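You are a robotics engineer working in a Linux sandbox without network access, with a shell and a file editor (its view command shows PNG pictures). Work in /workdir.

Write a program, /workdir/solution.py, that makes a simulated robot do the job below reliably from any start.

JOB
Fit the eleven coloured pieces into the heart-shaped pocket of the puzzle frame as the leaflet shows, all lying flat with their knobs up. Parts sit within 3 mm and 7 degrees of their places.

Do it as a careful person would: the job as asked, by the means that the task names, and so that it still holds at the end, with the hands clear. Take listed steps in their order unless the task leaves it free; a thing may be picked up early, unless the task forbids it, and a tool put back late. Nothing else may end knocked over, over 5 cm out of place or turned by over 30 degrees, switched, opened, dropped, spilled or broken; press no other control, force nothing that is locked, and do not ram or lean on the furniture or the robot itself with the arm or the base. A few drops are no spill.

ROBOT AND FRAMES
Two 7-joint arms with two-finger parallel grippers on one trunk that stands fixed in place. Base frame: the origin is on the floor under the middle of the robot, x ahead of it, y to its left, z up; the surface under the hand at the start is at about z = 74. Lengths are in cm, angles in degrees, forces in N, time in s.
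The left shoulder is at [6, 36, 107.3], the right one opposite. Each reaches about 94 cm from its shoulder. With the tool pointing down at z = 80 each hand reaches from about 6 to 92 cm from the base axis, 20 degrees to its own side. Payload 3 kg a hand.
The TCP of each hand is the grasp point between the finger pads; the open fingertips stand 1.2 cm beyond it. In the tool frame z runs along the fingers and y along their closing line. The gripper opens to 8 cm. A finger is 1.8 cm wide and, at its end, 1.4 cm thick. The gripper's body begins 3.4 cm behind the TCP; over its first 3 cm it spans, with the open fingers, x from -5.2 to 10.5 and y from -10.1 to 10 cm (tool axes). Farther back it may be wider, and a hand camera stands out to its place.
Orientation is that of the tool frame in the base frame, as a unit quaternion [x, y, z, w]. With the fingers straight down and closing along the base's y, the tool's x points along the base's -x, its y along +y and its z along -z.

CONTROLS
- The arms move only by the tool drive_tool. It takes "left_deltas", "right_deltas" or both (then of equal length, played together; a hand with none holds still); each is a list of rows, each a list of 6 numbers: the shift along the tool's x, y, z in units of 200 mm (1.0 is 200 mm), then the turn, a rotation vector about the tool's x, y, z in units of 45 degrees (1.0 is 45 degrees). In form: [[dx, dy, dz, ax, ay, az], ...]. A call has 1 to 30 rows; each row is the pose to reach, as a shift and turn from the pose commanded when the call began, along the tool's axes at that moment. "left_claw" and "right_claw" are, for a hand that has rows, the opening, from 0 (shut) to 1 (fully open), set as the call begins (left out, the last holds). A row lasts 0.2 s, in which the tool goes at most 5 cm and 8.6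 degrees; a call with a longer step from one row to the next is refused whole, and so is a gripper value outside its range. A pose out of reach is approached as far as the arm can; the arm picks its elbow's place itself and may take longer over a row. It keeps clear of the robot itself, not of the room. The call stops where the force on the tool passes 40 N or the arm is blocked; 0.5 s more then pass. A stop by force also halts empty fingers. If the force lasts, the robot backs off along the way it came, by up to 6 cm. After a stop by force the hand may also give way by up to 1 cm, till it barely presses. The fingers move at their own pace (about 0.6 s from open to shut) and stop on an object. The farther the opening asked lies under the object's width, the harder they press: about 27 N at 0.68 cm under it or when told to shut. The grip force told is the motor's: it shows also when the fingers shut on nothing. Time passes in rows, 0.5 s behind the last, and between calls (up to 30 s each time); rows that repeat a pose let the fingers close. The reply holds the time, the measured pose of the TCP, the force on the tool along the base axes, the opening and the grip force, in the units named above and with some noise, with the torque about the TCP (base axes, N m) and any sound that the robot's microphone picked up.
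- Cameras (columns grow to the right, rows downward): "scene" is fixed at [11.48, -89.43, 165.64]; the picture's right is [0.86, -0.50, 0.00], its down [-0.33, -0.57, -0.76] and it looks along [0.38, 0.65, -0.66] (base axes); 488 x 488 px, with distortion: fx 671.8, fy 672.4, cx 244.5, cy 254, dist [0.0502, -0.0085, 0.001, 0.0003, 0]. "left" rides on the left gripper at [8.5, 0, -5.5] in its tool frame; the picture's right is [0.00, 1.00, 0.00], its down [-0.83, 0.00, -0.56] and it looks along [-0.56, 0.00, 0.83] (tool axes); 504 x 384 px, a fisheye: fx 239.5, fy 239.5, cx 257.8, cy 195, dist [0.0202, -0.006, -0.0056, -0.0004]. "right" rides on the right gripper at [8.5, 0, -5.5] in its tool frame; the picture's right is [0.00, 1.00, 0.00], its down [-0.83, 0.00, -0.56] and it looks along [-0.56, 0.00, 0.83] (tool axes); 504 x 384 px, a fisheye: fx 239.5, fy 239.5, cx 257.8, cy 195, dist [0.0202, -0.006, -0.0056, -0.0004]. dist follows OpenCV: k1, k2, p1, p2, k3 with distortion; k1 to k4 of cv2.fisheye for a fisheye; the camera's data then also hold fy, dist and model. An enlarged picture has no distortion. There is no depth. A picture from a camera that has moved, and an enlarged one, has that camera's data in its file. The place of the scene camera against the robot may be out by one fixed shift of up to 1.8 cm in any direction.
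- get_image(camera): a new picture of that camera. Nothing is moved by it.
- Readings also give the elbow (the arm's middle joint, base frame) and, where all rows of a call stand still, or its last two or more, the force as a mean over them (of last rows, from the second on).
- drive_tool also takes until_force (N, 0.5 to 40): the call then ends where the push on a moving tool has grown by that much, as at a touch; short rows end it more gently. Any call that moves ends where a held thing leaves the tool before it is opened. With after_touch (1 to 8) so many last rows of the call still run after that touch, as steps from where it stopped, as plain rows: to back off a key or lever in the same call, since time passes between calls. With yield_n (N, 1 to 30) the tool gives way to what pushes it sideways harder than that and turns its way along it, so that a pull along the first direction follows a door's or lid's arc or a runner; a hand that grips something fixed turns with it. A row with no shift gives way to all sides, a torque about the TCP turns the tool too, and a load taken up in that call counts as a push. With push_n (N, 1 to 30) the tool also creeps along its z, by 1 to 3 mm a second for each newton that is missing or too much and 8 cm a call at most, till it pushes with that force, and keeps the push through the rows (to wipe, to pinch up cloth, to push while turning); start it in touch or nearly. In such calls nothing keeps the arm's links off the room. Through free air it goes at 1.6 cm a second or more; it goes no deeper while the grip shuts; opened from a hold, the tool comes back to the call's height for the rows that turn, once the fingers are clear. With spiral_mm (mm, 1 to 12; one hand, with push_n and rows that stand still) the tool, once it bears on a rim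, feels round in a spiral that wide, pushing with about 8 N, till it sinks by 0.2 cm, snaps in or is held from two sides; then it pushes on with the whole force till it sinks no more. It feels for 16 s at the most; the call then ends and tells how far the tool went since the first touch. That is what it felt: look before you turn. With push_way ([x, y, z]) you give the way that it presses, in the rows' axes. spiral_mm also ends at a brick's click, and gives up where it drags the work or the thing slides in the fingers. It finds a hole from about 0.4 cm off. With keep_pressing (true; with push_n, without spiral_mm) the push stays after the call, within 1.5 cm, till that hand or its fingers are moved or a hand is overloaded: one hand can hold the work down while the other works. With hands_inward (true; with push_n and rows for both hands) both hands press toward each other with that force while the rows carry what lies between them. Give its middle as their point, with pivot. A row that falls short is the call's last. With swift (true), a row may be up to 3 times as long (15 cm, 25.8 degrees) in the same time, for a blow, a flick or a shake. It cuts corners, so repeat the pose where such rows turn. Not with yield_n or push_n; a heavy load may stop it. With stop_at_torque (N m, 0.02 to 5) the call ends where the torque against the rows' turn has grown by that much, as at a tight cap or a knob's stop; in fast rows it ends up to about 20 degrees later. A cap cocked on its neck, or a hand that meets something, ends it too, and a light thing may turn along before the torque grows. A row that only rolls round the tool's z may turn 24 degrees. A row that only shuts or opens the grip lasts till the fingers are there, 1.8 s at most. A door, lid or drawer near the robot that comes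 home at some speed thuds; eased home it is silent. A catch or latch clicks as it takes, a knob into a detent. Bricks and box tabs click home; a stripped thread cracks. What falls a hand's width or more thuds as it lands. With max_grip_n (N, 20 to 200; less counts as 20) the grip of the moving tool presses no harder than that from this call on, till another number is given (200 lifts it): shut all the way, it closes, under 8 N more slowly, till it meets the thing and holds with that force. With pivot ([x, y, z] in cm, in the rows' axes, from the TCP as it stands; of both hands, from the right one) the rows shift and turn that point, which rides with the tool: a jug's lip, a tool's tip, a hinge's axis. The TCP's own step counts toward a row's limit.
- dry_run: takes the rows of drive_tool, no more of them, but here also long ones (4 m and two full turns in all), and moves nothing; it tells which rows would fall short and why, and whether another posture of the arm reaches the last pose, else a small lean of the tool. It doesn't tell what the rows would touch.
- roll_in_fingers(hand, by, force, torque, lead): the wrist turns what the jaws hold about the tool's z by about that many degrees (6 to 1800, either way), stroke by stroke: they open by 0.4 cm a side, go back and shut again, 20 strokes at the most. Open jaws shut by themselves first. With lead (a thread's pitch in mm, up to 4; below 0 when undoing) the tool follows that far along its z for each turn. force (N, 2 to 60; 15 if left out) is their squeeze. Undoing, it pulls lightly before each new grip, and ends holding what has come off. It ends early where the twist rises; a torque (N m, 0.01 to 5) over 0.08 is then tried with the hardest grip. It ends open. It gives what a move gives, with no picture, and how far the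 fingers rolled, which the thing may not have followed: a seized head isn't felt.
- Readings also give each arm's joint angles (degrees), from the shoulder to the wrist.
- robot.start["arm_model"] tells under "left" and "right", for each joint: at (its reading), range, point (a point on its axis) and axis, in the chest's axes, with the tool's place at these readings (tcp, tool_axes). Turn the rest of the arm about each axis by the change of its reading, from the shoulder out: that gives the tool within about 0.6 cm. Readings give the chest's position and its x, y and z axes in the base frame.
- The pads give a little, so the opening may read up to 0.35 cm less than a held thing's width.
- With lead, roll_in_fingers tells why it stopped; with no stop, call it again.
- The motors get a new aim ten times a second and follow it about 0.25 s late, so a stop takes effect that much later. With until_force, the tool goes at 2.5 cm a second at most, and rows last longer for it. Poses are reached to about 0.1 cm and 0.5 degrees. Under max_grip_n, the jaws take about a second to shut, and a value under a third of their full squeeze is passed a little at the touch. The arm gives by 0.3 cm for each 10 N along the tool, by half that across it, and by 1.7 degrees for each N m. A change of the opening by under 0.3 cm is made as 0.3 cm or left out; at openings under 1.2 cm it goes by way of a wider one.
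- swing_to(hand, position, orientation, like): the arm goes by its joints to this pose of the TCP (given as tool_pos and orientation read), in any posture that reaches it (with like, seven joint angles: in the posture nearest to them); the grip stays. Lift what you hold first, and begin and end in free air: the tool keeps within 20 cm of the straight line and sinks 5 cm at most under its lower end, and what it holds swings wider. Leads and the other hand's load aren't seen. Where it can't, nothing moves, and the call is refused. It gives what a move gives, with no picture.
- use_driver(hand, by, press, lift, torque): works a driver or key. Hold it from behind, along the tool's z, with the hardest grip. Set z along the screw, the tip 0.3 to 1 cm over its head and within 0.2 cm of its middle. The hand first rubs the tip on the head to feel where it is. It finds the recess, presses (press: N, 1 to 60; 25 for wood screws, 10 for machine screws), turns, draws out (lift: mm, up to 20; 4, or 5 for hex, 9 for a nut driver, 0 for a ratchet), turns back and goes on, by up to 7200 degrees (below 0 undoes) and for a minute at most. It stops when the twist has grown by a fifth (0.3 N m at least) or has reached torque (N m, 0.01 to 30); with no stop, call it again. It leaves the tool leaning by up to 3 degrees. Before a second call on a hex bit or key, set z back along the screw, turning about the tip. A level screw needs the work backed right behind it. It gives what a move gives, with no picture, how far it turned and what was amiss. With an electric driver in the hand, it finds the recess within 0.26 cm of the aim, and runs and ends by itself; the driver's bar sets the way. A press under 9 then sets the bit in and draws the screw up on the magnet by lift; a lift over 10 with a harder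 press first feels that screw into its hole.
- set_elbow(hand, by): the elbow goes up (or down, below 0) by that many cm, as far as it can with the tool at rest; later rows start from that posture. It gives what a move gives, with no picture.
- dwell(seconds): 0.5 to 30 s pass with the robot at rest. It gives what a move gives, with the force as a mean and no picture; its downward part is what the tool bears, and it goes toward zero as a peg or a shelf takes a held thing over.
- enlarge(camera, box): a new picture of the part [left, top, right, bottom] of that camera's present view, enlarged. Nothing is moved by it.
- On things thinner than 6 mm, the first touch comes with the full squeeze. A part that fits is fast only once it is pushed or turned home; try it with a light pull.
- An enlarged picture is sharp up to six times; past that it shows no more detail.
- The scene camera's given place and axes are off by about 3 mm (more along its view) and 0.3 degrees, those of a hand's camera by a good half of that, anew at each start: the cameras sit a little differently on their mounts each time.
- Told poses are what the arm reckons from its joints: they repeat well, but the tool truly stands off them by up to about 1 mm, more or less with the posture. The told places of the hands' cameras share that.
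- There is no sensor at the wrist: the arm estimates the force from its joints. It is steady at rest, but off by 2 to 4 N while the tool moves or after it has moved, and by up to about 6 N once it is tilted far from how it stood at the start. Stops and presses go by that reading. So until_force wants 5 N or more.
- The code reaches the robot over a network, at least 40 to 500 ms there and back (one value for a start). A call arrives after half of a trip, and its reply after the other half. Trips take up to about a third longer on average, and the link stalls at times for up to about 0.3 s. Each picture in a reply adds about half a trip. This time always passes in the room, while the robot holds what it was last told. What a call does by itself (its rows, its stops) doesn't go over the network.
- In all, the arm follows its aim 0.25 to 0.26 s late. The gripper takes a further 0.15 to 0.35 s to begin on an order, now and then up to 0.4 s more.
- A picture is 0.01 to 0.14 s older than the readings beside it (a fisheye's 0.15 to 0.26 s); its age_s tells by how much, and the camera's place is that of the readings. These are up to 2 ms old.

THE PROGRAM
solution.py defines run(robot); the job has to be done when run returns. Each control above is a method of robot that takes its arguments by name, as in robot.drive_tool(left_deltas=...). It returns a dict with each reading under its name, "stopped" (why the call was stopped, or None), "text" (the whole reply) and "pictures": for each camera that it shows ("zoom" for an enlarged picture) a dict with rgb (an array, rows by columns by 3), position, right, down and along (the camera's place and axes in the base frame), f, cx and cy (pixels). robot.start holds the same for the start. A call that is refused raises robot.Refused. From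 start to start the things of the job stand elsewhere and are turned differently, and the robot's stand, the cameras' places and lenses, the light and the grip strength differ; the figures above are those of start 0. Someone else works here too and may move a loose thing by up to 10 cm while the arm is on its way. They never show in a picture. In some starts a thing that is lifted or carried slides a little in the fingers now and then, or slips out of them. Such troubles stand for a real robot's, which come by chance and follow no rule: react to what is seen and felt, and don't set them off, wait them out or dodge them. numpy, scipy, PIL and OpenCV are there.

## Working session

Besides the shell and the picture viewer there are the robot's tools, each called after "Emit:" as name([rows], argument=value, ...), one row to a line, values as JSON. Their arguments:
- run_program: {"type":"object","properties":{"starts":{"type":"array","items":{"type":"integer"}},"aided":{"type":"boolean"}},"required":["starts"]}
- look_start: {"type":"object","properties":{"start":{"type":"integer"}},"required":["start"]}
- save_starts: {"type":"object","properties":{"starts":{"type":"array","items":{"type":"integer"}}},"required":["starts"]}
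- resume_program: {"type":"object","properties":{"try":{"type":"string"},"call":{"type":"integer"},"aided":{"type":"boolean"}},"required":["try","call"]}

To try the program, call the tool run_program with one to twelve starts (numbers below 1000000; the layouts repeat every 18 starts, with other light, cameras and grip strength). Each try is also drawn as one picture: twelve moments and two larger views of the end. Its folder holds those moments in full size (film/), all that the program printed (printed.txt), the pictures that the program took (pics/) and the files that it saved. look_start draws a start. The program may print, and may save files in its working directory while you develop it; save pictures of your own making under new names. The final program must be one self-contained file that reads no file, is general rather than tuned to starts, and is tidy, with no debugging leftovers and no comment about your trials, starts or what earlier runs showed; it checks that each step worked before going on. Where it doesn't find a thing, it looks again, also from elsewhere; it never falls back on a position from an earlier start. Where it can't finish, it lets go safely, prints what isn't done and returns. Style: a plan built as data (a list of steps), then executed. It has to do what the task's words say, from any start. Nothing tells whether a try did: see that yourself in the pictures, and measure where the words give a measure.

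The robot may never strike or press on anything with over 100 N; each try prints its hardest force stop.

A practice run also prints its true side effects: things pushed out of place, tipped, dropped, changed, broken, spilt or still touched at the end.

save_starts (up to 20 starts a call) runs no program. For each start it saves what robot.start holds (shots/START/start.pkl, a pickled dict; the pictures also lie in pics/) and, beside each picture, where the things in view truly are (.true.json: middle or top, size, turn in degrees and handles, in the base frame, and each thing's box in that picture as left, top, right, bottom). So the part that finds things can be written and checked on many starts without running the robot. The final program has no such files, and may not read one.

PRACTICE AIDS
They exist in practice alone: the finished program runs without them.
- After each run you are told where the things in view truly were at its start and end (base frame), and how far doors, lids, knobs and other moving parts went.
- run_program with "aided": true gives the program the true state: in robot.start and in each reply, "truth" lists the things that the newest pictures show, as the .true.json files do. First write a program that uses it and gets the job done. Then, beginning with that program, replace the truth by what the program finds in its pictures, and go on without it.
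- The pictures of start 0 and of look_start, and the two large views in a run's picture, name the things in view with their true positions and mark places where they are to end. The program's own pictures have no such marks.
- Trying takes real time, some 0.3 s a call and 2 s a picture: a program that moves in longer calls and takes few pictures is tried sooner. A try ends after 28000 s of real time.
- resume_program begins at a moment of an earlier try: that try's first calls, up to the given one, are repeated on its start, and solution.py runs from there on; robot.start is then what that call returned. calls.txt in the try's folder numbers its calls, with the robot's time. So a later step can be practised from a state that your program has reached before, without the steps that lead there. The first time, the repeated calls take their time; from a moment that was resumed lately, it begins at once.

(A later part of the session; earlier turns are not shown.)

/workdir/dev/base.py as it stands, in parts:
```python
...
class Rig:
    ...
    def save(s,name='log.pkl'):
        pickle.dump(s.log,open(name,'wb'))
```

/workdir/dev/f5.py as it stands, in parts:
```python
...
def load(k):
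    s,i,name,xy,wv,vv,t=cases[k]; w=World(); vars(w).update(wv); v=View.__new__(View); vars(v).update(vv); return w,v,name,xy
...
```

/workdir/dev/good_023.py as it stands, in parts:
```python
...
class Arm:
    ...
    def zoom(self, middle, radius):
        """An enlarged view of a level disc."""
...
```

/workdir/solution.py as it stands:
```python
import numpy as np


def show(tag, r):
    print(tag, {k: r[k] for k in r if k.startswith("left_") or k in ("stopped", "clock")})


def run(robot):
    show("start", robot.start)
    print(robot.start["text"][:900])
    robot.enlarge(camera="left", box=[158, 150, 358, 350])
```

```bash
cd /workdir; cp dev/good_023.py solution.py; ls runs/025_start85/pics; python3 - <<'E'
from PIL import Image, ImageDraw
import glob
names=['runs/024_start85/pics/154_zoom.png']+sorted(glob.glob('runs/025_start85/pics/*zoom.png'))[-1:]+['runs/024_start85/pics/157_zoom.png']
W=600
sheet=Image.new('RGB',(3*W,W),'white')
for i,n in enumerate(names):
    im=Image.open(n).convert('RGB').resize((W,W))
    ImageDraw.Draw(im).text((4,4),n,fill='red')
    sheet.paste(im,(i*W,0))
sheet.save('t.png')
E
cat src/a_data.py
```

```text
156_zoom.json
156_zoom.png
"""Fit the eleven knobbed pieces into the heart-shaped pocket of the puzzle frame.

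Lengths are in cm and angles in degrees. A pose is a 4 x 4 matrix. An aim is a place for a
tool, (x, y, z, yaw, tilt, roll): with all angles 0 it points down and its camera is on the
robot's side; a tilt points the fingers toward the camera's side and a roll lifts one of them.
A solid is a convex body, given by its planes. The frame has its origin under its middle and y
toward the lobes of the heart; a piece has its origin under its knob and, in its place, the
frame's axes.
"""
from collections import namedtuple
from contextlib import suppress
from itertools import product

import cv2
import numpy as np
from numpy.linalg import inv, norm
from scipy.ndimage import gaussian_filter1d, map_coordinates
from scipy.spatial.transform import Rotation

PLAN = [
    ("survey",),
    ("calibrate", "left"),
    ("calibrate", "right"),
    # Step 2 of the leaflet
    ("fit", "brown"),
    ("fit", "blue"),
    ("fit", "black"),
    ("fit", "pink"),
    # Step 3 of the leaflet
    ("fit", "orange"),
    ("fit", "white"),
    ("fit", "green"),
    # Step 4 of the leaflet
    ("fit", "purple"),
    ("fit", "teal"),
    ("fit", "yellow"),
    ("fit", "red"),
    ("check",),
    ("withdraw",),
]

# ------------------------------------------------------------------------------- The puzzle

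# colour: red, green and blue as multiples of the table's. home: the knob's place in the frame.
# snug: the shift and turn from there that leave most room for the pieces that follow.
Piece = namedtuple("Piece", "colour home snug outline")
PIECES = {
    "brown": Piece((0.62, 0.36, 0.17), (-0.217, -4.954), (0.0, -0.09, 0.0), [
        (2.764, 0.092), (2.204, 0.965), (-1.327, 2.072), (-2.812, 0.620), (0.217, -2.685)]),
    "blue": Piece((0.23, 0.44, 1.14), (-3.409, -1.604), (0.0, -0.09, 0.0), [
        (0.315, -2.660), (1.804, -1.204), (1.813, 0.998), (0.037, 2.348), (-2.610, 0.530)]),
    "black": Piece((0.17, 0.17, 0.20), (0.578, -1.549), (-0.05, -0.10, 0.0), [
        (-2.078, 0.935), (-2.087, -1.244), (1.399, -2.337), (1.835, 1.512), (1.211, 2.378)]),
    "pink": Piece((1.34, 0.72, 0.79), (3.610, -2.026), (-0.04, -0.11, -0.4), [
        (2.633, 1.196), (-1.106, 1.944), (-1.543, -1.911), (-0.997, -2.763)]),
    "orange": Piece((1.48, 0.60, 0.13), (-5.861, 1.770), (0.02, -0.11, 0.0), [
        (-0.223, -2.773), (2.442, -0.943), (2.355, 1.100), (1.382, 2.004), (-2.678, 1.628),
        (-2.597, 0.725), (-2.200, -0.375), (-1.534, -1.342)]),
    "white": Piece((1.58, 1.57, 1.50), (-0.854, 1.768), (-0.02, -0.07, 0.0), [
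        (-2.556, 1.089), (-2.469, -0.941), (-0.687, -2.296), (2.613, -0.847), (2.715, 0.534),
        (0.835, 2.215)]),
    "green": Piece((0.38, 0.93, 0.27), (4.753, 1.347), (-0.05, -0.13, 0.8), [
        (3.369, 0.216), (-0.516, 2.376), (-2.797, 0.947), (-2.900, -0.444), (-2.264, -1.328),
        (1.565, -2.094), (2.641, -0.919), (3.308, 0.048)]),
    "purple": Piece((0.65, 0.29, 0.88), (6.429, 4.791), (0.07, -0.07, -1.1), [
        (-1.568, 3.212), (-2.142, -0.987), (1.725, -3.137), (2.029, -2.296), (2.133, -1.132),
        (1.937, 0.022), (1.455, 1.087), (0.718, 1.995), (-0.227, 2.685)]),
    "teal": Piece((0.11, 1.00, 0.90), (-6.046, 5.565), (-0.06, -0.06, 0.0), [
        (-2.545, -2.076), (1.542, -1.698), (2.157, 2.483), (0.932, 2.339), (-0.157, 1.911),
        (-1.101, 1.221), (-1.839, 0.313), (-2.321, -0.752)]),
    "yellow": Piece((1.41, 1.09, 0.34), (2.439, 5.380), (0.03, -0.09, 0.0), [
        (-2.393, 0.376), (-2.399, -1.321), (-0.524, -2.998), (1.753, -1.573), (2.319, 2.566),
        (1.514, 2.661), (0.355, 2.498), (-0.723, 2.045), (-1.651, 1.334)]),
    "red": Piece((1.16, 0.20, 0.18), (-2.362, 5.390), (0.0, 0.0, 0.0), [
        (-1.435, 2.628), (-2.049, -1.549), (-1.085, -2.445), (2.306, -1.319), (2.313, 0.370),
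        (1.574, 1.323), (0.646, 2.035), (-0.433, 2.487)]),
}
THICKNESS, KNOB_TOP, KNOB_RADIUS = 1.2, 3.0, 0.65
BEVEL = 0.04  # A piece's edges show this far from its faces.

BORDER = np.array([(-10.6, -9.9), (10.6, -9.9), (10.6, 9.9), (-10.6, 9.9)])
LOBE = [(7.459, 0.376), (8.135, 1.357), (8.539, 2.477), (8.645, 3.663), (8.446, 4.837),
        (7.955, 5.922), (7.204, 6.846), (6.243, 7.549), (5.135, 7.985), (3.952, 8.124),
        (2.773, 7.957), (1.674, 7.497), (0.730, 6.772)]
CUSP = (0.0, 5.831)
HEART = np.array([(0.0, -7.761), *LOBE, CUSP, *[(-x, y) for x, y in LOBE[::-1]]])
NOTCH = np.array([CUSP, LOBE[-1], (-LOBE[-1][0], LOBE[-1][1])])  # The rim between the lobes.
RIM, FLOOR = 1.87, 1.1  # Heights of the frame's top and of the pocket's floor.

# The leaflet is a tent; its origin is the middle of its front foot, x runs to its back.
LEAFLET_WIDTH, LEAFLET_SECTION = 42.0, [(0.0, 0.0), (19.3, 0.0), (15.3, 26.5)]
TABLE = 74.0

# -------------------------------------------------------------------------------- The robot

SHOULDER = np.array([6.0, 36.0, 107.3])  # The left one.
UPPER_ARM, FOREARM, WRIST_OFFSET, TOOL_LENGTH = 32.66, 39.28, 8.8, 20.7
CAMERA = np.array([[0, -0.826, -0.5636, 8.5], [1, 0, 0, 0], [0, -0.5636, 0.826, -5.5],
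                   [0, 0, 0, 1]])
# Boxes (x from, to, y from, to, z from, to) in the tool frame; a finger's y is from its pad.
FINGER = [(-0.9, 0.9, 0.0, 1.45, -0.6, 1.2), (-1.0, 1.0, 0.0, 2.0, -1.5, -0.6),
          (-1.1, 1.1, 0.5, 2.8, -2.3, -1.5), (-1.3, 1.3, 1.0, 3.9, -3.4, -2.3)]
HAND = [(-2.2, 2.2, -10.1, 10.1, -6.0, -3.4), (-2.8, 2.8, -10.1, 10.1, -11.0, -6.0),
        (-5.2, -3.0, -1.7, 1.7, -8.2, -4.4), (2.8, 10.9, -1.7, 1.7, -9.0, -4.8),
        (-4.4, 4.4, -8.7, 4.4, -15.0, -11.0), (-5.0, 5.0, -5.0, 5.0, -29.0, -15.0)]
```

View /workdir/t.png

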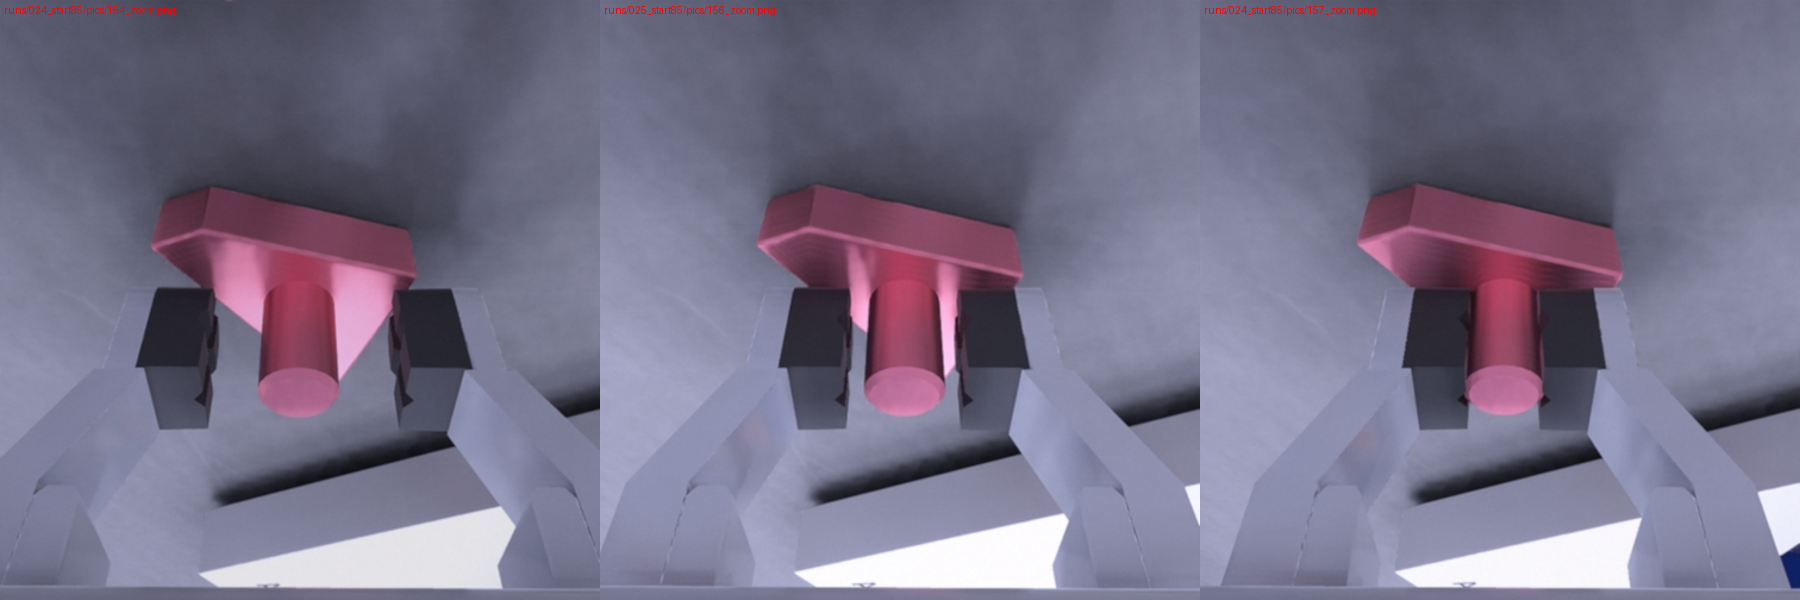

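```bash
cd /workdir; cat src/f_world.py; cat src/z_dev.py; cat dev/lib.py | head -60
```

```text
# ------------------------------------------------------------------------- What stands where

WIDE, NARROW = 3.2, 2.2  # Openings for taking a knob and for letting go among other knobs.
HAND_SKIN = np.vstack([skin(box, 1.3) for box in HAND])
UNBOUND = (0.4, 0.4, 0.8, 5, 8, 8)  # How far off a guess at a fallen piece's pose may be.
TIPPED = 60  # A piece that leans more than this is pinched, not taken by its knob.
LAYING_ROLL = 35  # A pinched piece is let go this far from upright.
PLAY = 0.03  # The gap between the visible edges of two things that touch.
LIKELY, SURE = 0.65, 0.88  # Shares of a piece's edges that fit a view.


def knob_grasps():
    """Tool poses that take a knob with the fingertips just over the piece, in its frame."""
    yaw, tilt = grid(range(0, 360, 5), [0, 8, 15, 22, 29, 35, 40, 45]).T
    sine, cosine = np.sin(np.radians(tilt)), np.cos(np.radians(tilt))
    height = THICKNESS + 0.25 + 1.2 * cosine + 0.9 * sine
    return pose(0, 0, 0, yaw) @ pose(0.6 * sine, 0, height, 0, 180 + tilt)


def pinches(name, body):
    """Tool poses that take a tipped piece above its knob, their costs and the opening."""
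    outline = along_sides(PIECES[name].outline, 0.2, np.zeros(3))[0]
    faces = [at_height(outline, z) for z in (0, THICKNESS)]
    points = carry(body, np.vstack([KNOB_CORNERS, *faces]))
    level = points[:len(KNOB_CORNERS) // 2, 2].max() + 0.25
    heading = pose(0, 0, 0, np.degrees(np.arctan2(body[1, 2], body[0, 2])))
    along, across, _ = carry(inv(heading), points[points[:, 2] > level - 0.3]).T
    yaw, tilt, aside, higher = grid([-90, 90], range(0, 46, 9), [-0.7, 0, 0.7], [0, 0.4]).T
    height = level + higher + 1.2 * np.cos(np.radians(tilt)) + 0.9 * np.sin(np.radians(tilt))
    tools = pose((along.min() + along.max()) / 2, across.mean() + aside, height, yaw, 180 + tilt)
    return heading @ tools, 2 * np.abs(aside) + 6 * higher, min(8, np.ptp(along) + 1.8)


def laying_for(side, opening):
    """The tool pose that lets a pinched piece fall flat at the origin.

    The side (1 or -1) tells toward which end of the tool's y the knob points.
    """
    sine, cosine = np.sin(np.radians(LAYING_ROLL)), np.cos(np.radians(LAYING_ROLL))
    height = 0.35 + 1.2 * cosine + (opening / 2 + 1.45) * sine
    return pose(0, 0, height, 0, 180, -side * LAYING_ROLL)


GRASPS = knob_grasps()
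# Tool poses from which the camera sees the origin well.
VANTAGES = pose(0, 0, 0, *grid(range(0, 360, 30), range(180, 221, 10)).T) @ pose(0, 0, -17)
# Turns that are spread evenly over all that a fallen piece can take.
TUMBLES = (pose(0, 0, 0, 137.5 * np.arange(140), np.degrees(np.arccos(np.linspace(1, -1, 140))))
           @ pose(0, 0, 0, np.arange(0, 360, 15))[:, None]).reshape(-1, 4, 4)


def home_of(name):
    """A piece's pose in the frame, as the leaflet shows it."""
    return pose(*PIECES[name].home, FLOOR)


def error_of(name, body):
    """The shift (x, y) and the turn from a piece's place to a pose in the frame."""
    return place_of(inv(home_of(name)) @ body)[[0, 1, 3]]


def is_level(body):
    return lean_of(body) < 0.5


def acceptable(error):
    return norm(error[:2]) < 0.26 and abs(error[2]) < 5


def outline_of(name, body):
    return carry(body, at_height(np.array(PIECES[name].outline), 0))[..., :2]


class World:
    """What is known of the things on the table, and what is measured of them in views."""

    def __init__(self):
        self.table = TABLE
        self.frame = self.leaflet = None
        self.loose = {}  # Poses in the base frame.
        self.seated = {}  # Poses in the puzzle frame.
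        self.sides = (-np.inf, np.inf)  # The hands keep between these values of y.

    def pieces(self, but=None):
        seated = {name: self.frame @ body for name, body in self.seated.items()}
        return {name: body for name, body in {**self.loose, **seated}.items() if name != but}

    @property
    def cruise(self):
        """The tool's height at which a held piece clears all knobs."""
        bases = [body[2, 3] for body in self.loose.values()]
        return max([self.table + FLOOR, *bases]) + KNOB_TOP + 4.5

    def on_frame(self, body):
        return depth_in(BORDER, (inv(self.frame) @ body)[:2, 3]) > 0

    def set_table(self, z):
        self.loose = {name: pose(0, 0, z - self.table) @ body for name, body in self.loose.items()}
        self.table = z

    def enter(self, name, body):
        """Take note of a piece that was found in any pose."""
        x, y, z, yaw = place_of(body)
        ground = min((0, FLOOR, RIM, FLOOR + THICKNESS), key=lambda up: abs(self.table + up - z))
        if lean_of(body) < (3 if ground else 8):
            body = pose(x, y, self.table + ground, yaw)
        local = inv(self.frame) @ body
        if is_level(body) and ground == FLOOR and acceptable(error_of(name, local)):
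            self.seated[name] = pose(*local[:2, 3], FLOOR, place_of(local)[3])
        else:
            self.loose[name] = body

    def frame_solid(self):
        return prism(BORDER, 0, RIM) @ inv(self.frame)

    def leeway(self, tools, opening, name=None, over_frame=False):
        """How far the hand, at each of these poses, is from all things but the named piece."""
        fingers = [skin(box, 0.6) for box in finger_boxes(opening)]
        points = carry(tools, np.vstack([HAND_SKIN, *fingers]))
        gaps = np.minimum(points[..., 1] - self.sides[0], self.sides[1] - points[..., 1])
        gaps = np.minimum(gaps, points[..., 2] - self.table)
        if self.leaflet is not None:
            gaps = np.minimum(gaps, distance_to(leaflet_solid(self.leaflet), points) - 0.7)
        low = points[..., 2] < self.cruise - 2
        if low.any():
            solids = [knob_solid(body) for body in self.pieces(but=name).values()]
            solids += [] if over_frame else [self.frame_solid()]
            gaps[low] = np.min([gaps[low], *(distance_to(s, points[low]) for s in solids)], axis=0)
        return gaps.min(-1)

    def cost(self, arm, tools, opening, name=None, over_frame=False):
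        """How awkward tool poses are; inf where they won't do."""
        slants = np.abs(arm.aim_for(tools)[:, 4:])
        costs = arm.strain(tools) + slants @ (0.1, 0.3)
        costs[slants.max(1) > 50] = np.inf
        able = np.isfinite(costs)
        if able.any():
            leeway = self.leeway(tools[able], opening, name, over_frame)
            costs[able] += np.where(leeway > 0.2, 5 * (1.2 - leeway).clip(0) ** 2, np.inf)
        return costs

    def route(self, arm, start, goal):
        """Waypoints at a safe height from one aim to another, or None if there are none."""
        ends = np.array([start, goal])
        ends[:, 2] = ends[:, 2].clip(self.cruise)
        reach = ends[:, :2] - arm.shoulder[:2]
        best, least = None, np.inf
        for detour, limit in enumerate((100, 78, 70, 62)):
            inner = ends.copy()
            inner[:, :2] -= unit(reach) * (norm(reach, axis=1, keepdims=True) - limit).clip(0)
            inner[:, 4] *= limit > 75
            waypoints = [ends[0], *inner, ends[1]]
            tools = tool_pose(between(waypoints, 3.0))
            cost = arm.strain(tools)[2:].max() + detour
            if cost < least:
                leeway = self.leeway(tools, WIDE)
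                if leeway.min() > min(leeway[0], leeway[-1]) - 0.3 or leeway.min() > 1.5:
                    best, least = waypoints, cost
        return best

    def free_spots(self, name):
        """Places on the table with room for a piece."""
        spots = at_height(grid(np.arange(40, 86, 2.5), np.arange(-40, 41, 2.5)), self.table)
        room = np.minimum(distance_to(self.frame_solid(), spots) - 6.5,
                          distance_to(leaflet_solid(self.leaflet), spots) - 9)
        for body in self.pieces(but=name).values():
            room = np.minimum(room, norm(spots - body[:3, 3], axis=1) - 8.5)
        return spots[room > 0]

    def ways_in(self, name):
        """Three poses in the frame for a piece: to enter among the others, pass the rim and lie.

        The others stand higher than the rim, so the piece can edge them aside before it passes.
        """
        shifts = np.arange(-0.26, 0.27, 0.02)
        moves = grid(shifts, shifts, np.arange(-2, 2.1, 0.5))
        bodies = home_of(name) @ pose(*moves[:, :2].T, 0, moves[:, 2])
        outlines = outline_of(name, bodies)
        to_rim = np.minimum(depth_in(HEART, outlines).min(1), gap_between(outlines, NOTCH)) - PLAY
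        to_others = np.full(len(moves), 0.16)
        for other, body in self.seated.items():
            to_others = np.minimum(to_others, gap_between(outlines, outline_of(other, body)) - PLAY)
        room = np.minimum(to_rim, to_others)
        detour = norm((moves - PIECES[name].snug) * (1, 1, 0.05), axis=1)
        entry = np.argmax(room + 3 * to_others.clip(None, 0.1) - 0.05 * detour)
        passage = np.argmax(room + 3 * to_rim.clip(None, 0.07) - 0.05 * detour)
        seat = np.argmin(detour + 10 * (-room).clip(0))
        return bodies[[entry, passage, seat]]

    def visible(self, view, edges, body, name, others):
        """The edges of a body that neither the hand, the frame nor other pieces hide."""
        points = carry(body, edges.points)
        near = {other: at for other, at in others.items()
                if other != name and norm(points - at[:3, 3], axis=1).min(initial=99) < 9}
        kept = view.shows(points)
        kept &= ~hidden(view.eye, points, [body_solid(*item) for item in near.items()])
        kept &= ~hidden(view.eye, points, [knob_solid(at) for at in near.values()], 0.12)
        if name is not None:
            local, eye = carry(inv(self.frame), points), view.eye_from(self.frame)
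            on_top = local + (eye - local) * (RIM - local[:, 2:]) / (eye[2] - local[:, 2:])
            kept &= ((local[:, 2] > RIM) | (depth_in(BORDER, on_top[:, :2]) < 0)
                     | (depth_in(HEART, on_top[:, :2]) > 0.05))
        return edges.only(kept)

    def edges_of(self, view, name, body, held=None):
        """The visible edges of a piece, or of the frame if there is no name."""
        eye = view.eye_from(body)
        edges = frame_edges(eye) if name is None else piece_edges(name, eye)
        return self.visible(view, edges, body, name, {**self.pieces(), **(held or {})})

    def in_sight(self, view, name, body, held=None):
        """The share of a piece's edges that nothing hides."""
        return (self.edges_of(view, name, body, held).weights.sum()
                / piece_edges(name, view.eye_from(body)).weights.sum())

    def refine(self, view, name, body, spread, reaches, held=None):
        """A body's pose fitted to a view, and the share of its visible edges that fit."""
        edges = self.edges_of(view, name, body, held)
        change, share = fit_edges([view], [edges], lambda numbers: [body @ pose(*numbers)],
                                  spread, reaches)
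        return body @ pose(*change), share

    def is_blurred(self, name):
        """Whether a seated piece is as dark as the gaps round it and hemmed in by others."""
        outline = outline_of(name, self.seated[name])
        gaps = [gap_between(outline, outline_of(other, body))
                for other, body in self.seated.items() if other != name]
        return max(PIECES[name].colour) < 0.3 and np.less(gaps, 0.5).sum() >= 4

    def remeasure(self, view, name, held):
        """The pose of a seated piece in a view, and the share of its edges that fit."""
        body = self.frame @ self.seated[name]
        if self.in_sight(view, name, body, held) < 0.35:
            return body, 0.0
        if self.is_blurred(name):
            return body, self.refine(view, name, body, (0.05, 0.05, 0, 0.6), (6, 6), held)[1]
        near = self.refine(view, name, body, (0.03, 0.03, 0, 0.6), (4, 3, 2, 2), held)
        far = self.refine(view, name, body, (0.15, 0.15, 0, 2), (10, 6, 4, 2, 2), held)
        return far if far[1] > near[1] + 0.1 else near

    def sunk(self, name, body):
        """How deep a piece at this pose would be in the table or in the frame's base."""
        points = carry(inv(self.frame) @ body, np.vstack([corners_of(name), KNOB_CORNERS]))
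        in_frame = np.minimum(FLOOR - points[:, 2], depth_in(BORDER, points[:, :2]))
        return max(0, in_frame.max(), -points[:, 2].min())

    def best_fit(self, view, name, guesses, spread, reaches):
        """The pose of a piece that fits a view best, from guesses, and how well it fits."""
        fits = []
        for body in guesses:
            body, _ = self.refine(view, name, body, spread, reaches)
            body, share = self.refine(view, name, body, np.multiply(spread, 0.5), (3, 2, 2))
            share *= min(1, self.in_sight(view, name, body) / 0.8)
            share *= np.clip(1.25 - self.sunk(name, body) / 2, 0, 1)
            fits.append((body, share))
        return max(fits, key=lambda fit: fit[1])

    def identify(self, view, name, place):
        """The best fit of a piece that lies level near a place."""
        guesses = pose(*place, np.arange(0, 360, 5))
        ranked = view.rank([(body, self.edges_of(view, name, body)) for body in guesses], 0.22)
        give = 0.06 * (view.eye[2] < self.table + 25)  # Only a near view tells the height.
        return self.best_fit(view, name, ranked[:5], (0.3, 0.3, give, 4), (8, 5, 3))

    def identify_fallen(self, view, name, xy):
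        """The best fit of a piece that lies any way up near xy."""
        level = self.identify(view, name, (*xy, self.table))
        if level[1] > SURE and not self.on_frame(level[0]):
            return level
        ground = self.table + 1.5 * self.on_frame(pose(*xy, self.table))
        lowest = carry(TUMBLES, np.vstack([corners_of(name), KNOB_CORNERS]))[..., 2].min(1)
        guesses = [(body, piece_edges(name, view.eye_from(body)))
                   for body in pose(*xy, ground - lowest) @ TUMBLES]
        ranked = view.rank(guesses, 0.35, name)
        return self.best_fit(view, name, ranked[:60], UNBOUND, (12, 8, 5, 3))


# ======================= development harness (not part of the final program) =======================
import pickle as _pk, time as _time, traceback as _tb
import copy as _copy
_JOB = []; _LOG = []; _T = {'clock': 0.0}
np.set_printoptions(suppress=True, precision=2, linewidth=200)
_say = open('trace.txt', 'w')
def _note(*a):
    print('%6.1f' % _T['clock'], *a, file=_say, flush=True)
class _Spy:
    def __init__(s, r): s._r = r; s.start = r.start; s.Refused = r.Refused; _LOG.append(('start', {}, _pack(r.start), None))
    def __getattr__(s, n):
        f = getattr(s._r, n)
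        def g(**k):
            j = _JOB[0]; st = _copy.deepcopy(dict(world=vars(j.world), held=j.held, grip=j.grip, arms={h: (a.mount_error, a.opening) for h, a in j.arms.items()})) if n in ('enlarge', 'get_image') else None
            r = f(**k); _LOG.append((n, k, _pack(r), st)); _T['clock'] = r.get('clock', _T['clock']); _T['n'] = len(_LOG) - 1
            if r.get('stopped'): _note('STOP', r['stopped'])
            if n == 'dry_run' and any('short' in key for key in r): _note('dry', r['text'][:300].replace('\n', ' '))
            for h, sd in (('left', 1), ('right', -1)):
                if h + '_elbow' in r: _T['elbow' + h] = max(_T.get('elbow' + h, 0), sd * r[h + '_elbow'][1]); _T['low' + h] = min(_T.get('low' + h, 200), r[h + '_elbow'][2])
            return r
        return g
def _pack(r):
    r = dict(r)
    if r.get('pictures'): r['pictures'] = {c: dict(p, rgb=cv2.imencode('.png', p['rgb'])[1]) for c, p in r['pictures'].items()}
    return r
def _wrap(cls, name, show):
    f = getattr(cls, name)
    def g(s, *a, **k):
        before = show(s, a, None, None) if getattr(show, 'pre', False) else None
        r = f(s, *a, **k); t = show(s, a, r, before)
        if t is not None: _note('#%d' % _T.get('n', 0), name, *t)
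        return r
    setattr(cls, name, g)
def _grip(s, a, r, before):
    if before is None: return s.grip.copy()
    d = inv(before) @ s.grip
    return [s.held, 'change', place_of(d), 'lean %.1f' % lean_of(d), 'share', _T['share'], 'SLIP' if norm(d[:3, 3]) > .1 or lean_of(d) > 1.5 or abs(place_of(d)[3]) > 2 else '']
_grip.pre = True
_fe = fit_edges
def fit_edges(*a):
    r = _fe(*a); _T['share'] = round(float(r[1]), 2); _SH.append(_T['share']); return r
_SH = []; _RM = {}
_wrap(World, 'remeasure', lambda s, a, r, b: _RM.update({a[1]: r[1]}))
_wrap(Job, 'inspect_grip', _grip)
_wrap(Job, 'calibrate', lambda s, a, r, b: [a[0], s.arm.mount_error[:3, 3], Rotation.from_matrix(s.arm.mount_error[:3, :3]).as_rotvec(degrees=True), place_of(s.world.frame), _T['share']])
_wrap(Job, 'survey', lambda s, a, r, b: [place_of(s.world.frame), place_of(s.world.leaflet), np.array(s.world.sides), ' '.join('%s(%.0f %.0f %.0f)' % (n[:3], *place_of(b)[[0, 1, 3]]) for n, b in s.world.loose.items())])
_wrap(Job, 'choose_grasp', lambda s, a, r, b: [a[0], r[0].name, r[2], r[0].aim_for(s.world.loose[a[0]] @ r[1]), r[0].aim_for(s.world.frame @ home_of(a[0]) @ r[1])])
_wrap(Job, 'choose_spot', lambda s, a, r, b: [place_of(r)])
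_wrap(Job, 'pick', lambda s, a, r, b: [a[0], s.held, s.arm.opening, _T['share'], s.held and (s.grip @ [0, 0, 2.65, 1])[:3], s.arm.reading[s.arm.name + '_joint angles']])
_wrap(Job, 'steer', lambda s, a, r, b: ['h %.2f' % a[1], r * (10, 10, 10, 1), s.arm.reading[s.arm.name + '_ft_force']])
_wrap(Job, 'lower_in', lambda s, a, r, b: [s.held, a[0], r])
_wrap(Job, 'inspect_pocket', lambda s, a, r, b: [place_of(s.world.frame), ' '.join('%s(%.1f %.1f %.1f|%.0f)' % (n[:3], *(error_of(n, s.world.seated[n]) * (10, 10, 1)), 100 * _RM.get(n, 0)) for k, n in enumerate(s.world.seated))])
_wrap(World, 'ways_in', lambda s, a, r, b: [a[0], *[place_of(inv(home_of(a[0])) @ x)[[0, 1, 3]] * (10, 10, 1) for x in r], 'gaps', *['%.1f/%.1f' % _gaps(s, a[0], x) for x in r], 'room %.2f' % min(_gaps(s, a[0], r[1]))])
def _gaps(w, n, b):
    o = outline_of(n, b)
    return 10 * (min(depth_in(HEART, o).min(), gap_between(o, NOTCH)) - PLAY), 10 * (min([gap_between(o, outline_of(k, v)) for k, v in w.seated.items()] + [1]) - PLAY)
_wrap(World, 'identify', lambda s, a, r, b: [a[1], place_of(r[0]), 'share %.2f' % r[1]] if r[1] < .8 or a[0].eye[2] < 100 else None)
_wrap(World, 'identify_fallen', lambda s, a, r, b: [a[1], a[2], place_of(r[0]), 'lean %.1f' % lean_of(r[0]), 'share %.2f' % r[1]])
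_wrap(World, 'best_fit', lambda s, a, r, b: [a[1], place_of(r[0]), 'lean %.1f' % lean_of(r[0]), 'share %.2f' % r[1]] if len(a[2]) == 1 else None)
_wrap(Job, 'choose_pinch', lambda s, a, r, b: [a[0], r[0].name, r[0].aim_for(s.world.loose[a[0]] @ r[1]), r[2]])
_wrap(Job, 'pinch', lambda s, a, r, b: [a[0], s.held, s.arm.opening])
_wrap(Job, 'set_down', lambda s, a, r, b: [s.pinched])
_J = Job.__init__
def _ji(s, r): _JOB.append(s); _J(s, r)
Job.__init__ = _ji
_M = Mishap.__init__
def _mi(s, *a): _M(s, *a); _note('#%d' % _T.get('n', 0), 'MISHAP', *a)
Mishap.__init__ = _mi
_run = run
def run(robot):
    t = _time.time()
    try: _run(_Spy(robot))
    finally:
        _pk.dump(_LOG, open('log.pkl', 'wb'))
        print('real %.0f s, cpu %.0f s' % (_time.time() - t, _time.process_time()), {k: round(v, 1) for k, v in _T.items()})
import glob,pickle,sys,time
for _f in sorted(glob.glob('/workdir/src/[a-y]_*.py')): exec(compile(open(_f).read(),_f,'exec'))
np.set_printoptions(suppress=True,precision=3,linewidth=200)
SZ={(4.0,4.8):'black',(4.2,4.8):'pink',(4.3,6.3):'purple',(4.4,5.1):'red',(4.5,5.0):'blue',(4.7,4.6):'teal',(4.7,5.7):'yellow',(5.2,4.8):'orange',(5.3,4.5):'white',(5.6,4.8):'brown',(6.3,4.5):'green'}
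def named(tr):
    return {(SZ.get(tuple(t['size'][:2]),'?') if t['name']=='puzzle piece' else t['name']):t for t in tr}
def true_pose(n,t):
    o=np.array(PIECES[n].outline); c=(o.min(0)+o.max(0))/2
    return pose(*t['centre'][:2],t['centre'][2]-1.5,t['yaw'])@pose(*-c)
def overlay(view,items,zoom=2,crop=None):
    im=cv2.resize(view.rgb.astype(np.uint8),None,fx=zoom,fy=zoom,interpolation=cv2.INTER_CUBIC)
    for edges,body in items:
        if not len(edges.points): continue
        uv,n=view.trace(edges,body); m,_,w=view.match(edges,body,2.5); r=((m-uv)*n).sum(1)
        for p,ww,rr in zip(uv,w,r):
            c=(255,0,0) if ww==0 else (0,255,0) if abs(rr)<1.3 else (255,255,0)
            cv2.circle(im,tuple(int(v) for v in ((p+.5)*zoom-.5)*8),10,c,-1,cv2.LINE_AA,3)
    return im
def sheet(ims,n,fn='/workdir/dev/t.png'):
    h=max(i.shape[0] for i in ims); w=max(i.shape[1] for i in ims)
    ims=[cv2.copyMakeBorder(i,0,h-i.shape[0],0,w-i.shape[1],cv2.BORDER_CONSTANT) for i in ims]
    while len(ims)%n: ims.append(np.zeros_like(ims[0]))
    cv2.imwrite(fn,np.vstack([np.hstack(ims[i:i+n]) for i in range(0,len(ims),n)])[...,::-1])
def unpack(r):
    r=dict(r)
    if r.get('pictures'): r['pictures']={c:dict(p,rgb=cv2.imdecode(p['rgb'],1)) for c,p in r['pictures'].items()}
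    return r
def loadlog(run): return pickle.load(open(glob.glob(f'/workdir/runs/{run}*/log.pkl')[0],'rb'))
class Fake:
    class Refused(Exception): pass
def at(L,i):
    """job and view as at call i"""
    n,k,r,st=L[i]; r=unpack(r); h=k['camera']; f=Fake(); f.start=unpack(L[0][2]); j=Job(f)
    import copy; st=copy.deepcopy(st); vars(j.world).update(st['world']); j.held=st['held']; j.grip=st['grip']; j.arm=j.arms[h]
    j.arm.reading=[e[2] for e in L[:i] if h+'_tool_pos' in e[2]][-1]; j.arm.mount_error=st['arms'][h][0]
    return j,View(list(r['pictures'].values())[0],*st['arms'][h])
```

```bash
cd /workdir/dev; cat > k1.py <<'E'
from lib import *
rows=[]
for f in sorted(glob.glob('/workdir/runs/02[012]*/log.pkl')+glob.glob('/workdir/runs/018*/log.pkl')):
    L=pickle.load(open(f,'rb')); out=[]; tab=None
    for i,(n,k,r,st) in enumerate(L):
        if st is not None: tab=st['world']['table']; last=st
        if n!='drive_tool': continue
        for h in ('left','right'):
            if k.get(h+'_claw')==0 and len(k[h+'_deltas'])==1:
                p=[e[2] for e in L[:i] if h+'_tool_pos' in e[2]][-1]
                R=Rotation.from_quat(p[h+'_orientation']).as_matrix(); t=np.array(p[h+'_tool_pos'])
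                low=min((t+R@np.array([x,0,1.2]))[2] for x in(-.9,.9))
                tilt=np.degrees(np.arccos(-R[2,2]))
                out.append(low-75.2); rows.append((low-75.2,low-1.2-tab,tilt,r.get(h+'_mean force',r[h+'_ft_force'])[2]-p[h+'_ft_force'][2],r[h+'_tool_pos'][2]-t[2],r[h+'_grip_width'],tab))
    print(f.split('/')[3],'table %.2f'%tab,(np.array(out)*10).round(1))
rows=np.array(rows); np.save('k1.npy',rows)
print(np.percentile(rows[:,0],[0,1,5,25,50,75,95]),np.percentile(rows[:,1],[0,1,5,25,50,75,95]))
print(rows[np.argsort(rows[:,0])][:25])
E
python3 k1.py
```

```text
018_start24 table 73.96 [2.1 2.9 2.8 2.4 2.3 1.9 2.3 3.  2.  2.3 2.9 3.6 2.2 2.5 2.7]
018_start50 table 74.05 [3.  2.1 3.8 2.6 3.2 3.1 3.  2.8 3.4 3.5 3.2]
018_start51 table 73.89 [1.5 1.2 0.7 0.6 1.3 2.3 1.6 1.3 1.6 2.3 1.8 1.8]
018_start52 table 73.98 [2.  2.8 1.9 0.3 3.  3.1 2.5 2.9 3.4 2.3 2.7 2.6]
018_start53 table 73.99 [2.1 1.9 2.8 2.6 2.5 2.9 1.5 3.4 2.8 3.  3.2 2.9]
018_start54 table 73.94 [0.9 2.1 1.6 1.4 2.1 1.1 0.6 2.6 2.2 2.1 2.1 2.7 1.2]
018_start55 table 73.91 [1.1 1.5 1.1 0.5 2.4 1.4 2.2 1.9 2.5 2.4 2.2 1.7]
018_start60 table 74.05 [2.9 3.7 3.  3.8 3.8 3.4 3.4 3.6 3.  3.5 4.1 4.4 4.1 3.  2.7 3.4]
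020_start56 table 74.01 [2.3 3.  2.3 2.6 3.4 2.5 3.5 3.1 3.5 2.7 3.3]
020_start57 table 73.89 [2.6 2.  1.8 1.5 2.  1.5 2.1 2.  2.9 2.1 1.8]
020_start58 table 73.94 [2.1 2.1 2.1 2.5 1.9 2.5 2.1 1.7 3.4 2.2 1.7]
020_start59 table 74.02 [3.3 3.4 3.6 2.9 2.8 2.7 3.2 2.7 3.3 2.4 3.3 3.1]
020_start61 table 73.97 [1.9 2.1 1.7 1.6 2.7 2.7 2.  2.3 0.8 3.3 2.2 1.6]
020_start62 table 74.10 [4.1 3.7 3.2 3.5 3.8 3.3 3.3 3.7 3.8 3.8 4.2]
020_start63 table 74.02 [2.2 3.3 3.4 3.6 3.8 1.9 2.6 3.9 3.  3.  3.5 1.9]
020_start64 table 74.01 [1.4 2.7 2.  1.2 2.5 2.5 2.8 2.3 2.6 3.8 2.3 2.7]
020_start65 table 73.94 [2.2 2.1 2.  1.4 0.8 2.1 1.9 1.2 1.9 2.7 1.9 1.8 2.5]
020_start66 table 73.94 [2.6 2.4 1.6 2.4 2.5 1.7 2.2 2.6 2.6 2.7 1.2]
020_start67 table 73.98 [2.3 2.5 2.5 1.6 3.5 1.4 2.5 2.8 2.5 3.  3.  2.  2.6]
020_start68 table 74.07 [3.6 3.1 3.5 3.8 2.9 3.7 3.4 2.4 3.3 4.5 3.4 3.4]
021_start69 table 73.98 [ 2.   2.9  2.3 24.4  2.5  1.7  2.7  2.   2.4  2.3  2.4  3.4  2.7  2.8  2. ]
021_start70 table 74.02 [3.  2.9 2.4 1.  3.5 3.3 3.2 3.4 4.2 3.6 2.8 3.6]
021_start71 table 74.15 [4.3 4.3 5.1 4.3 4.6 4.1 4.9 3.6 5.1 4.7 3.3]
021_start72 table 73.97 [1.1 2.2 1.2 2.6 1.7 1.3 2.8 3.1 2.7 2.8 2.3]
021_start73 table 73.96 [ 2.6  2.5  2.5  1.5  1.8  2.8  2.8  2.7  2.1  2.6  2.8  3.2 10.4  2.5  2.5]
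021_start74 table 74.01 [1.8 2.6 0.8 1.4 3.3 1.3 2.8 2.9 2.6 2.8 2.1]
021_start75 table 73.92 [1.6 2.  1.4 1.4 1.8 2.  1.1 1.1 1.6 1.1 1.6 1.8 2.1 2. ]
021_start76 table 73.99 [3.  2.4 2.3 2.1 2.3 2.7 1.9 2.5 3.  2.2 2.2]
021_start77 table 74.07 [3.  2.6 4.2 3.8 2.8 3.3 3.  2.9 3.7 3.6 3.3 3.5 3.7]
021_start78 table 74.11 [3.1 3.6 4.5 3.7 3.2 3.4 3.6 4.  3.8 3.7 5.4 4.4 3.6 4.1 3.8]
021_start80 table 73.83 [0.6 0.8 0.4 1.1 0.7 0.9 1.2 1.4 2.2 1.3 1. ]
021_start96 table 74.02 [2.9 3.1 2.9 3.1 3.  2.  2.7 3.2 3.  3.3 3.1 2.7 3.5 4.3 2.5 2.7 3.6]
022_start70 table 73.99 [2.3 2.7 3.  2.6 3.  3.2 3.5 3.2 3.5 4.1 3.2 3.1 3. ]
022_start71 table 73.92 [0.8 2.  1.2 2.2 2.2 1.4 1.7 1.6 1.2 2.  1.6 2.4 2.1]
022_start74 table 73.96 [ 1.6  2.5  1.5  1.4  3.2  1.4 14.   3.1  2.5  2.5  2.4  2.8  1.9  1.3]
022_start76 table 74.01 [3.3 2.7 2.4 1.9 1.7 2.3 2.3 1.5 2.5 2.6 2.7]
022_start78 table 74.13 [3.7 3.3 5.3 4.2 3.6 3.7 3.7 4.3 3.2 3.4 3.9 4.  3.5 3.4 4.  4. ]
022_start80 table 73.84 [0.3 1.  1.  1.  1.3 0.9 1.5 1.2 2.2 1.5 1.1]
[0.029 0.058 0.108 0.198 0.258 0.326 0.411] [0.052 0.112 0.167 0.233 0.271 0.307 0.361]
[[ 0.029  0.188 22.141  0.16   0.02   1.22  73.841]
 [ 0.03   0.052  0.115 -0.05   0.     1.22  73.978]
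 [ 0.036  0.202  0.256  0.03   0.     1.2   73.834]
 [ 0.049  0.142  0.115  0.02   0.     1.2   73.906]
 [ 0.056  0.119  0.256 -0.15   0.01   1.22  73.937]
 [ 0.059  0.166  7.793  0.03   0.01   1.2   73.893]
 [ 0.062  0.228 21.784  0.11  -0.02   1.22  73.834]
 [ 0.067  0.174  0.256 -0.06   0.02   1.22  73.893]
 [ 0.069  0.235  0.115 -0.03   0.     1.22  73.834]
 [ 0.077  0.108  0.162  0.13   0.01   1.25  73.969]
 [ 0.078  0.064  0.256  0.09   0.01   1.2   74.014]
 [ 0.08   0.246  0.162  0.1    0.     1.2   73.834]
 [ 0.08   0.137    nan  0.02   0.01   1.18  73.943]
 [ 0.08   0.164  0.    -0.08   0.01   1.22  73.916]
 [ 0.089  0.152  0.256  0.24   0.03   1.23  73.937]
 [ 0.089  0.248  0.162  0.07   0.     1.22  73.841]
 [ 0.089  0.255  0.162 -0.02   0.     1.22  73.834]
 [ 0.097  0.255  0.229  0.02   0.     1.22  73.841]
 [ 0.098  0.264  0.162  0.16   0.     1.22  73.834]
 [ 0.098  0.256  0.162  0.08   0.01   1.22  73.841]
 [ 0.099  0.257  0.256  0.18   0.01   1.22  73.841]
 [ 0.099  0.075  0.229  0.15   0.     1.22  74.024]
 [ 0.106  0.189  0.256 -0.01   0.02   1.23  73.917]
 [ 0.108  0.266  0.256 -0.02  -0.01   1.22  73.841]
 [ 0.108  0.274  0.344  0.24   0.02   1.2   73.834]]/workdir/dev/k1.py:13: RuntimeWarning: invalid value encountered in arccos
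  tilt=np.degrees(np.arccos(-R[2,2]))
```

```bash
cd /workdir; cat > solution.py <<'E'
import numpy as np


def run(robot):
    now = 0.0
    for dz in [0.0, 0.0, 0.0, -0.03, -0.03, -0.03, 0.05, 0.05, 0.05, 0.1, 0.1, 0.1, 0.1, 0.0, 0.0]:
        a = robot.drive_tool(left_deltas=[[0, 0, -(dz - now) / 20, 0, 0, 0]] * 3, left_claw=0.4)
        now = dz
        r = robot.drive_tool(left_deltas=[[0] * 6], left_claw=0.0)
        print("dz %+.2f" % dz, "z", a["left_tool_pos"][2], r["left_tool_pos"][2], "Fz open", a["left_mean force"][2],
              "Fz shut", r["left_mean force"][2], "w", r["left_grip_width"], (r["stopped"] or "")[:80])
        robot.drive_tool(left_deltas=[[0] * 6], left_claw=0.4)
E
```

```text
(no output)
```

Emit:
resume_program(try="023_start85", call=127, aided=true)

```text
start 85: the program ran to its end; ended at 251 s after 45 calls; force stops 1, the hardest at 40 N; side effects: none; picture: runs/026_start85/film.png
truly, at the start (base frame, cm): puzzle frame middle [75.3, 6.2, 74.9], turned -88.0 degrees; puzzle piece middle [73.6, 40.1, 75.5], turned 27.0 degrees; puzzle piece middle [87.4, -11.6, 75.5], turned 11.0 degrees; puzzle piece middle [53.4, 15.5, 75.5], turned -175.0 degrees; puzzle piece middle [75.2, -12.6, 75.5], turned -112.0 degrees; puzzle piece middle [74.4, -29.1, 75.5], turned -119.0 degrees; puzzle piece middle [50.5, -29.6, 75.5], turned -32.0 degrees; puzzle piece middle [75.1, 32.2, 75.5], turned -9.0 degrees; puzzle piece middle [51.8, -10.4, 75.5], turned -115.0 degrees; puzzle piece middle [71.5, 24.2, 75.5], turned -126.0 degrees; puzzle piece middle [81.3, 45.0, 75.5], turned -25.0 degrees; puzzle piece middle [61.2, 40.5, 75.5], turned -59.0 degrees
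truly, at the end (base frame, cm): puzzle frame middle [75.3, 6.2, 74.9], turned -88.0 degrees; puzzle piece middle [73.6, 40.1, 75.5], turned 27.0 degrees; puzzle piece middle [87.4, -11.6, 75.5], turned 11.0 degrees; puzzle piece middle [53.4, 15.5, 75.5], turned -175.0 degrees; puzzle piece middle [75.2, -12.6, 75.5], turned -112.0 degrees; puzzle piece middle [74.4, -29.1, 75.5], turned -119.0 degrees; puzzle piece middle [50.5, -29.6, 75.5], turned -32.0 degrees; puzzle piece middle [75.1, 32.2, 75.5], turned -9.0 degrees; puzzle piece middle [73.4, 9.9, 76.6], turned -88.0 degrees; puzzle piece middle [71.6, 24.2, 75.5], turned -127.0 degrees; puzzle piece middle [73.7, 5.7, 76.6], turned -88.0 degrees; puzzle piece middle [70.0, 6.2, 76.6], turned -88.0 degrees; leaflet middle [99.1, 15.8, 87.3], turned -85.0 degrees
dz +0.00 z 76.44 76.48 Fz open 1.5 Fz shut 2.42 w 1.2 
dz +0.00 z 76.44 76.48 Fz open -1.72 Fz shut -0.94 w 1.2 
dz +0.00 z 76.48 76.47 Fz open -1.19 Fz shut -1.19 w 1.2 
dz -0.03 z 76.47 76.47 Fz open -1.21 Fz shut -1.23 w 1.2 
dz -0.03 z 76.47 76.47 Fz open -1.24 Fz shut -1.22 w 1.2 
dz -0.03 z 76.47 76.47 Fz open -1.23 Fz shut -1.23 w 1.2 
dz +0.05 z 76.47 76.47 Fz open -1.24 Fz shut -1.23 w 1.2 
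dz +0.05 z 76.47 76.47 Fz open -1.23 Fz shut -1.22 w 1.2 
dz +0.05 z 76.47 76.47 Fz open -1.23 Fz shut -1.23 w 1.2 
dz +0.10 z 76.59 76.58 Fz open -1.41 Fz shut -1.45 w 1.2 
dz +0.10 z 76.58 76.58 Fz open -1.46 Fz shut -1.45 w 1.2 
dz +0.10 z 76.58 76.58 Fz open -1.44 Fz shut -1.43 w 1.2 
dz +0.10 z 76.58 76.58 Fz open -1.47 Fz shut -1.47 w 1.2 
dz +0.00 z 76.46 76.46 Fz open -1.95 Fz shut -1.97 w 1.2 
dz +0.00 z 76.46 76.46 Fz open -1.96 Fz shut -1.97 w 1.2
```

```bash
cd /workdir; cp dev/good_023.py solution.py; md5sum solution.py
```

```text
3ce90b6ec4e5477ba54addf10439376f  solution.py
```

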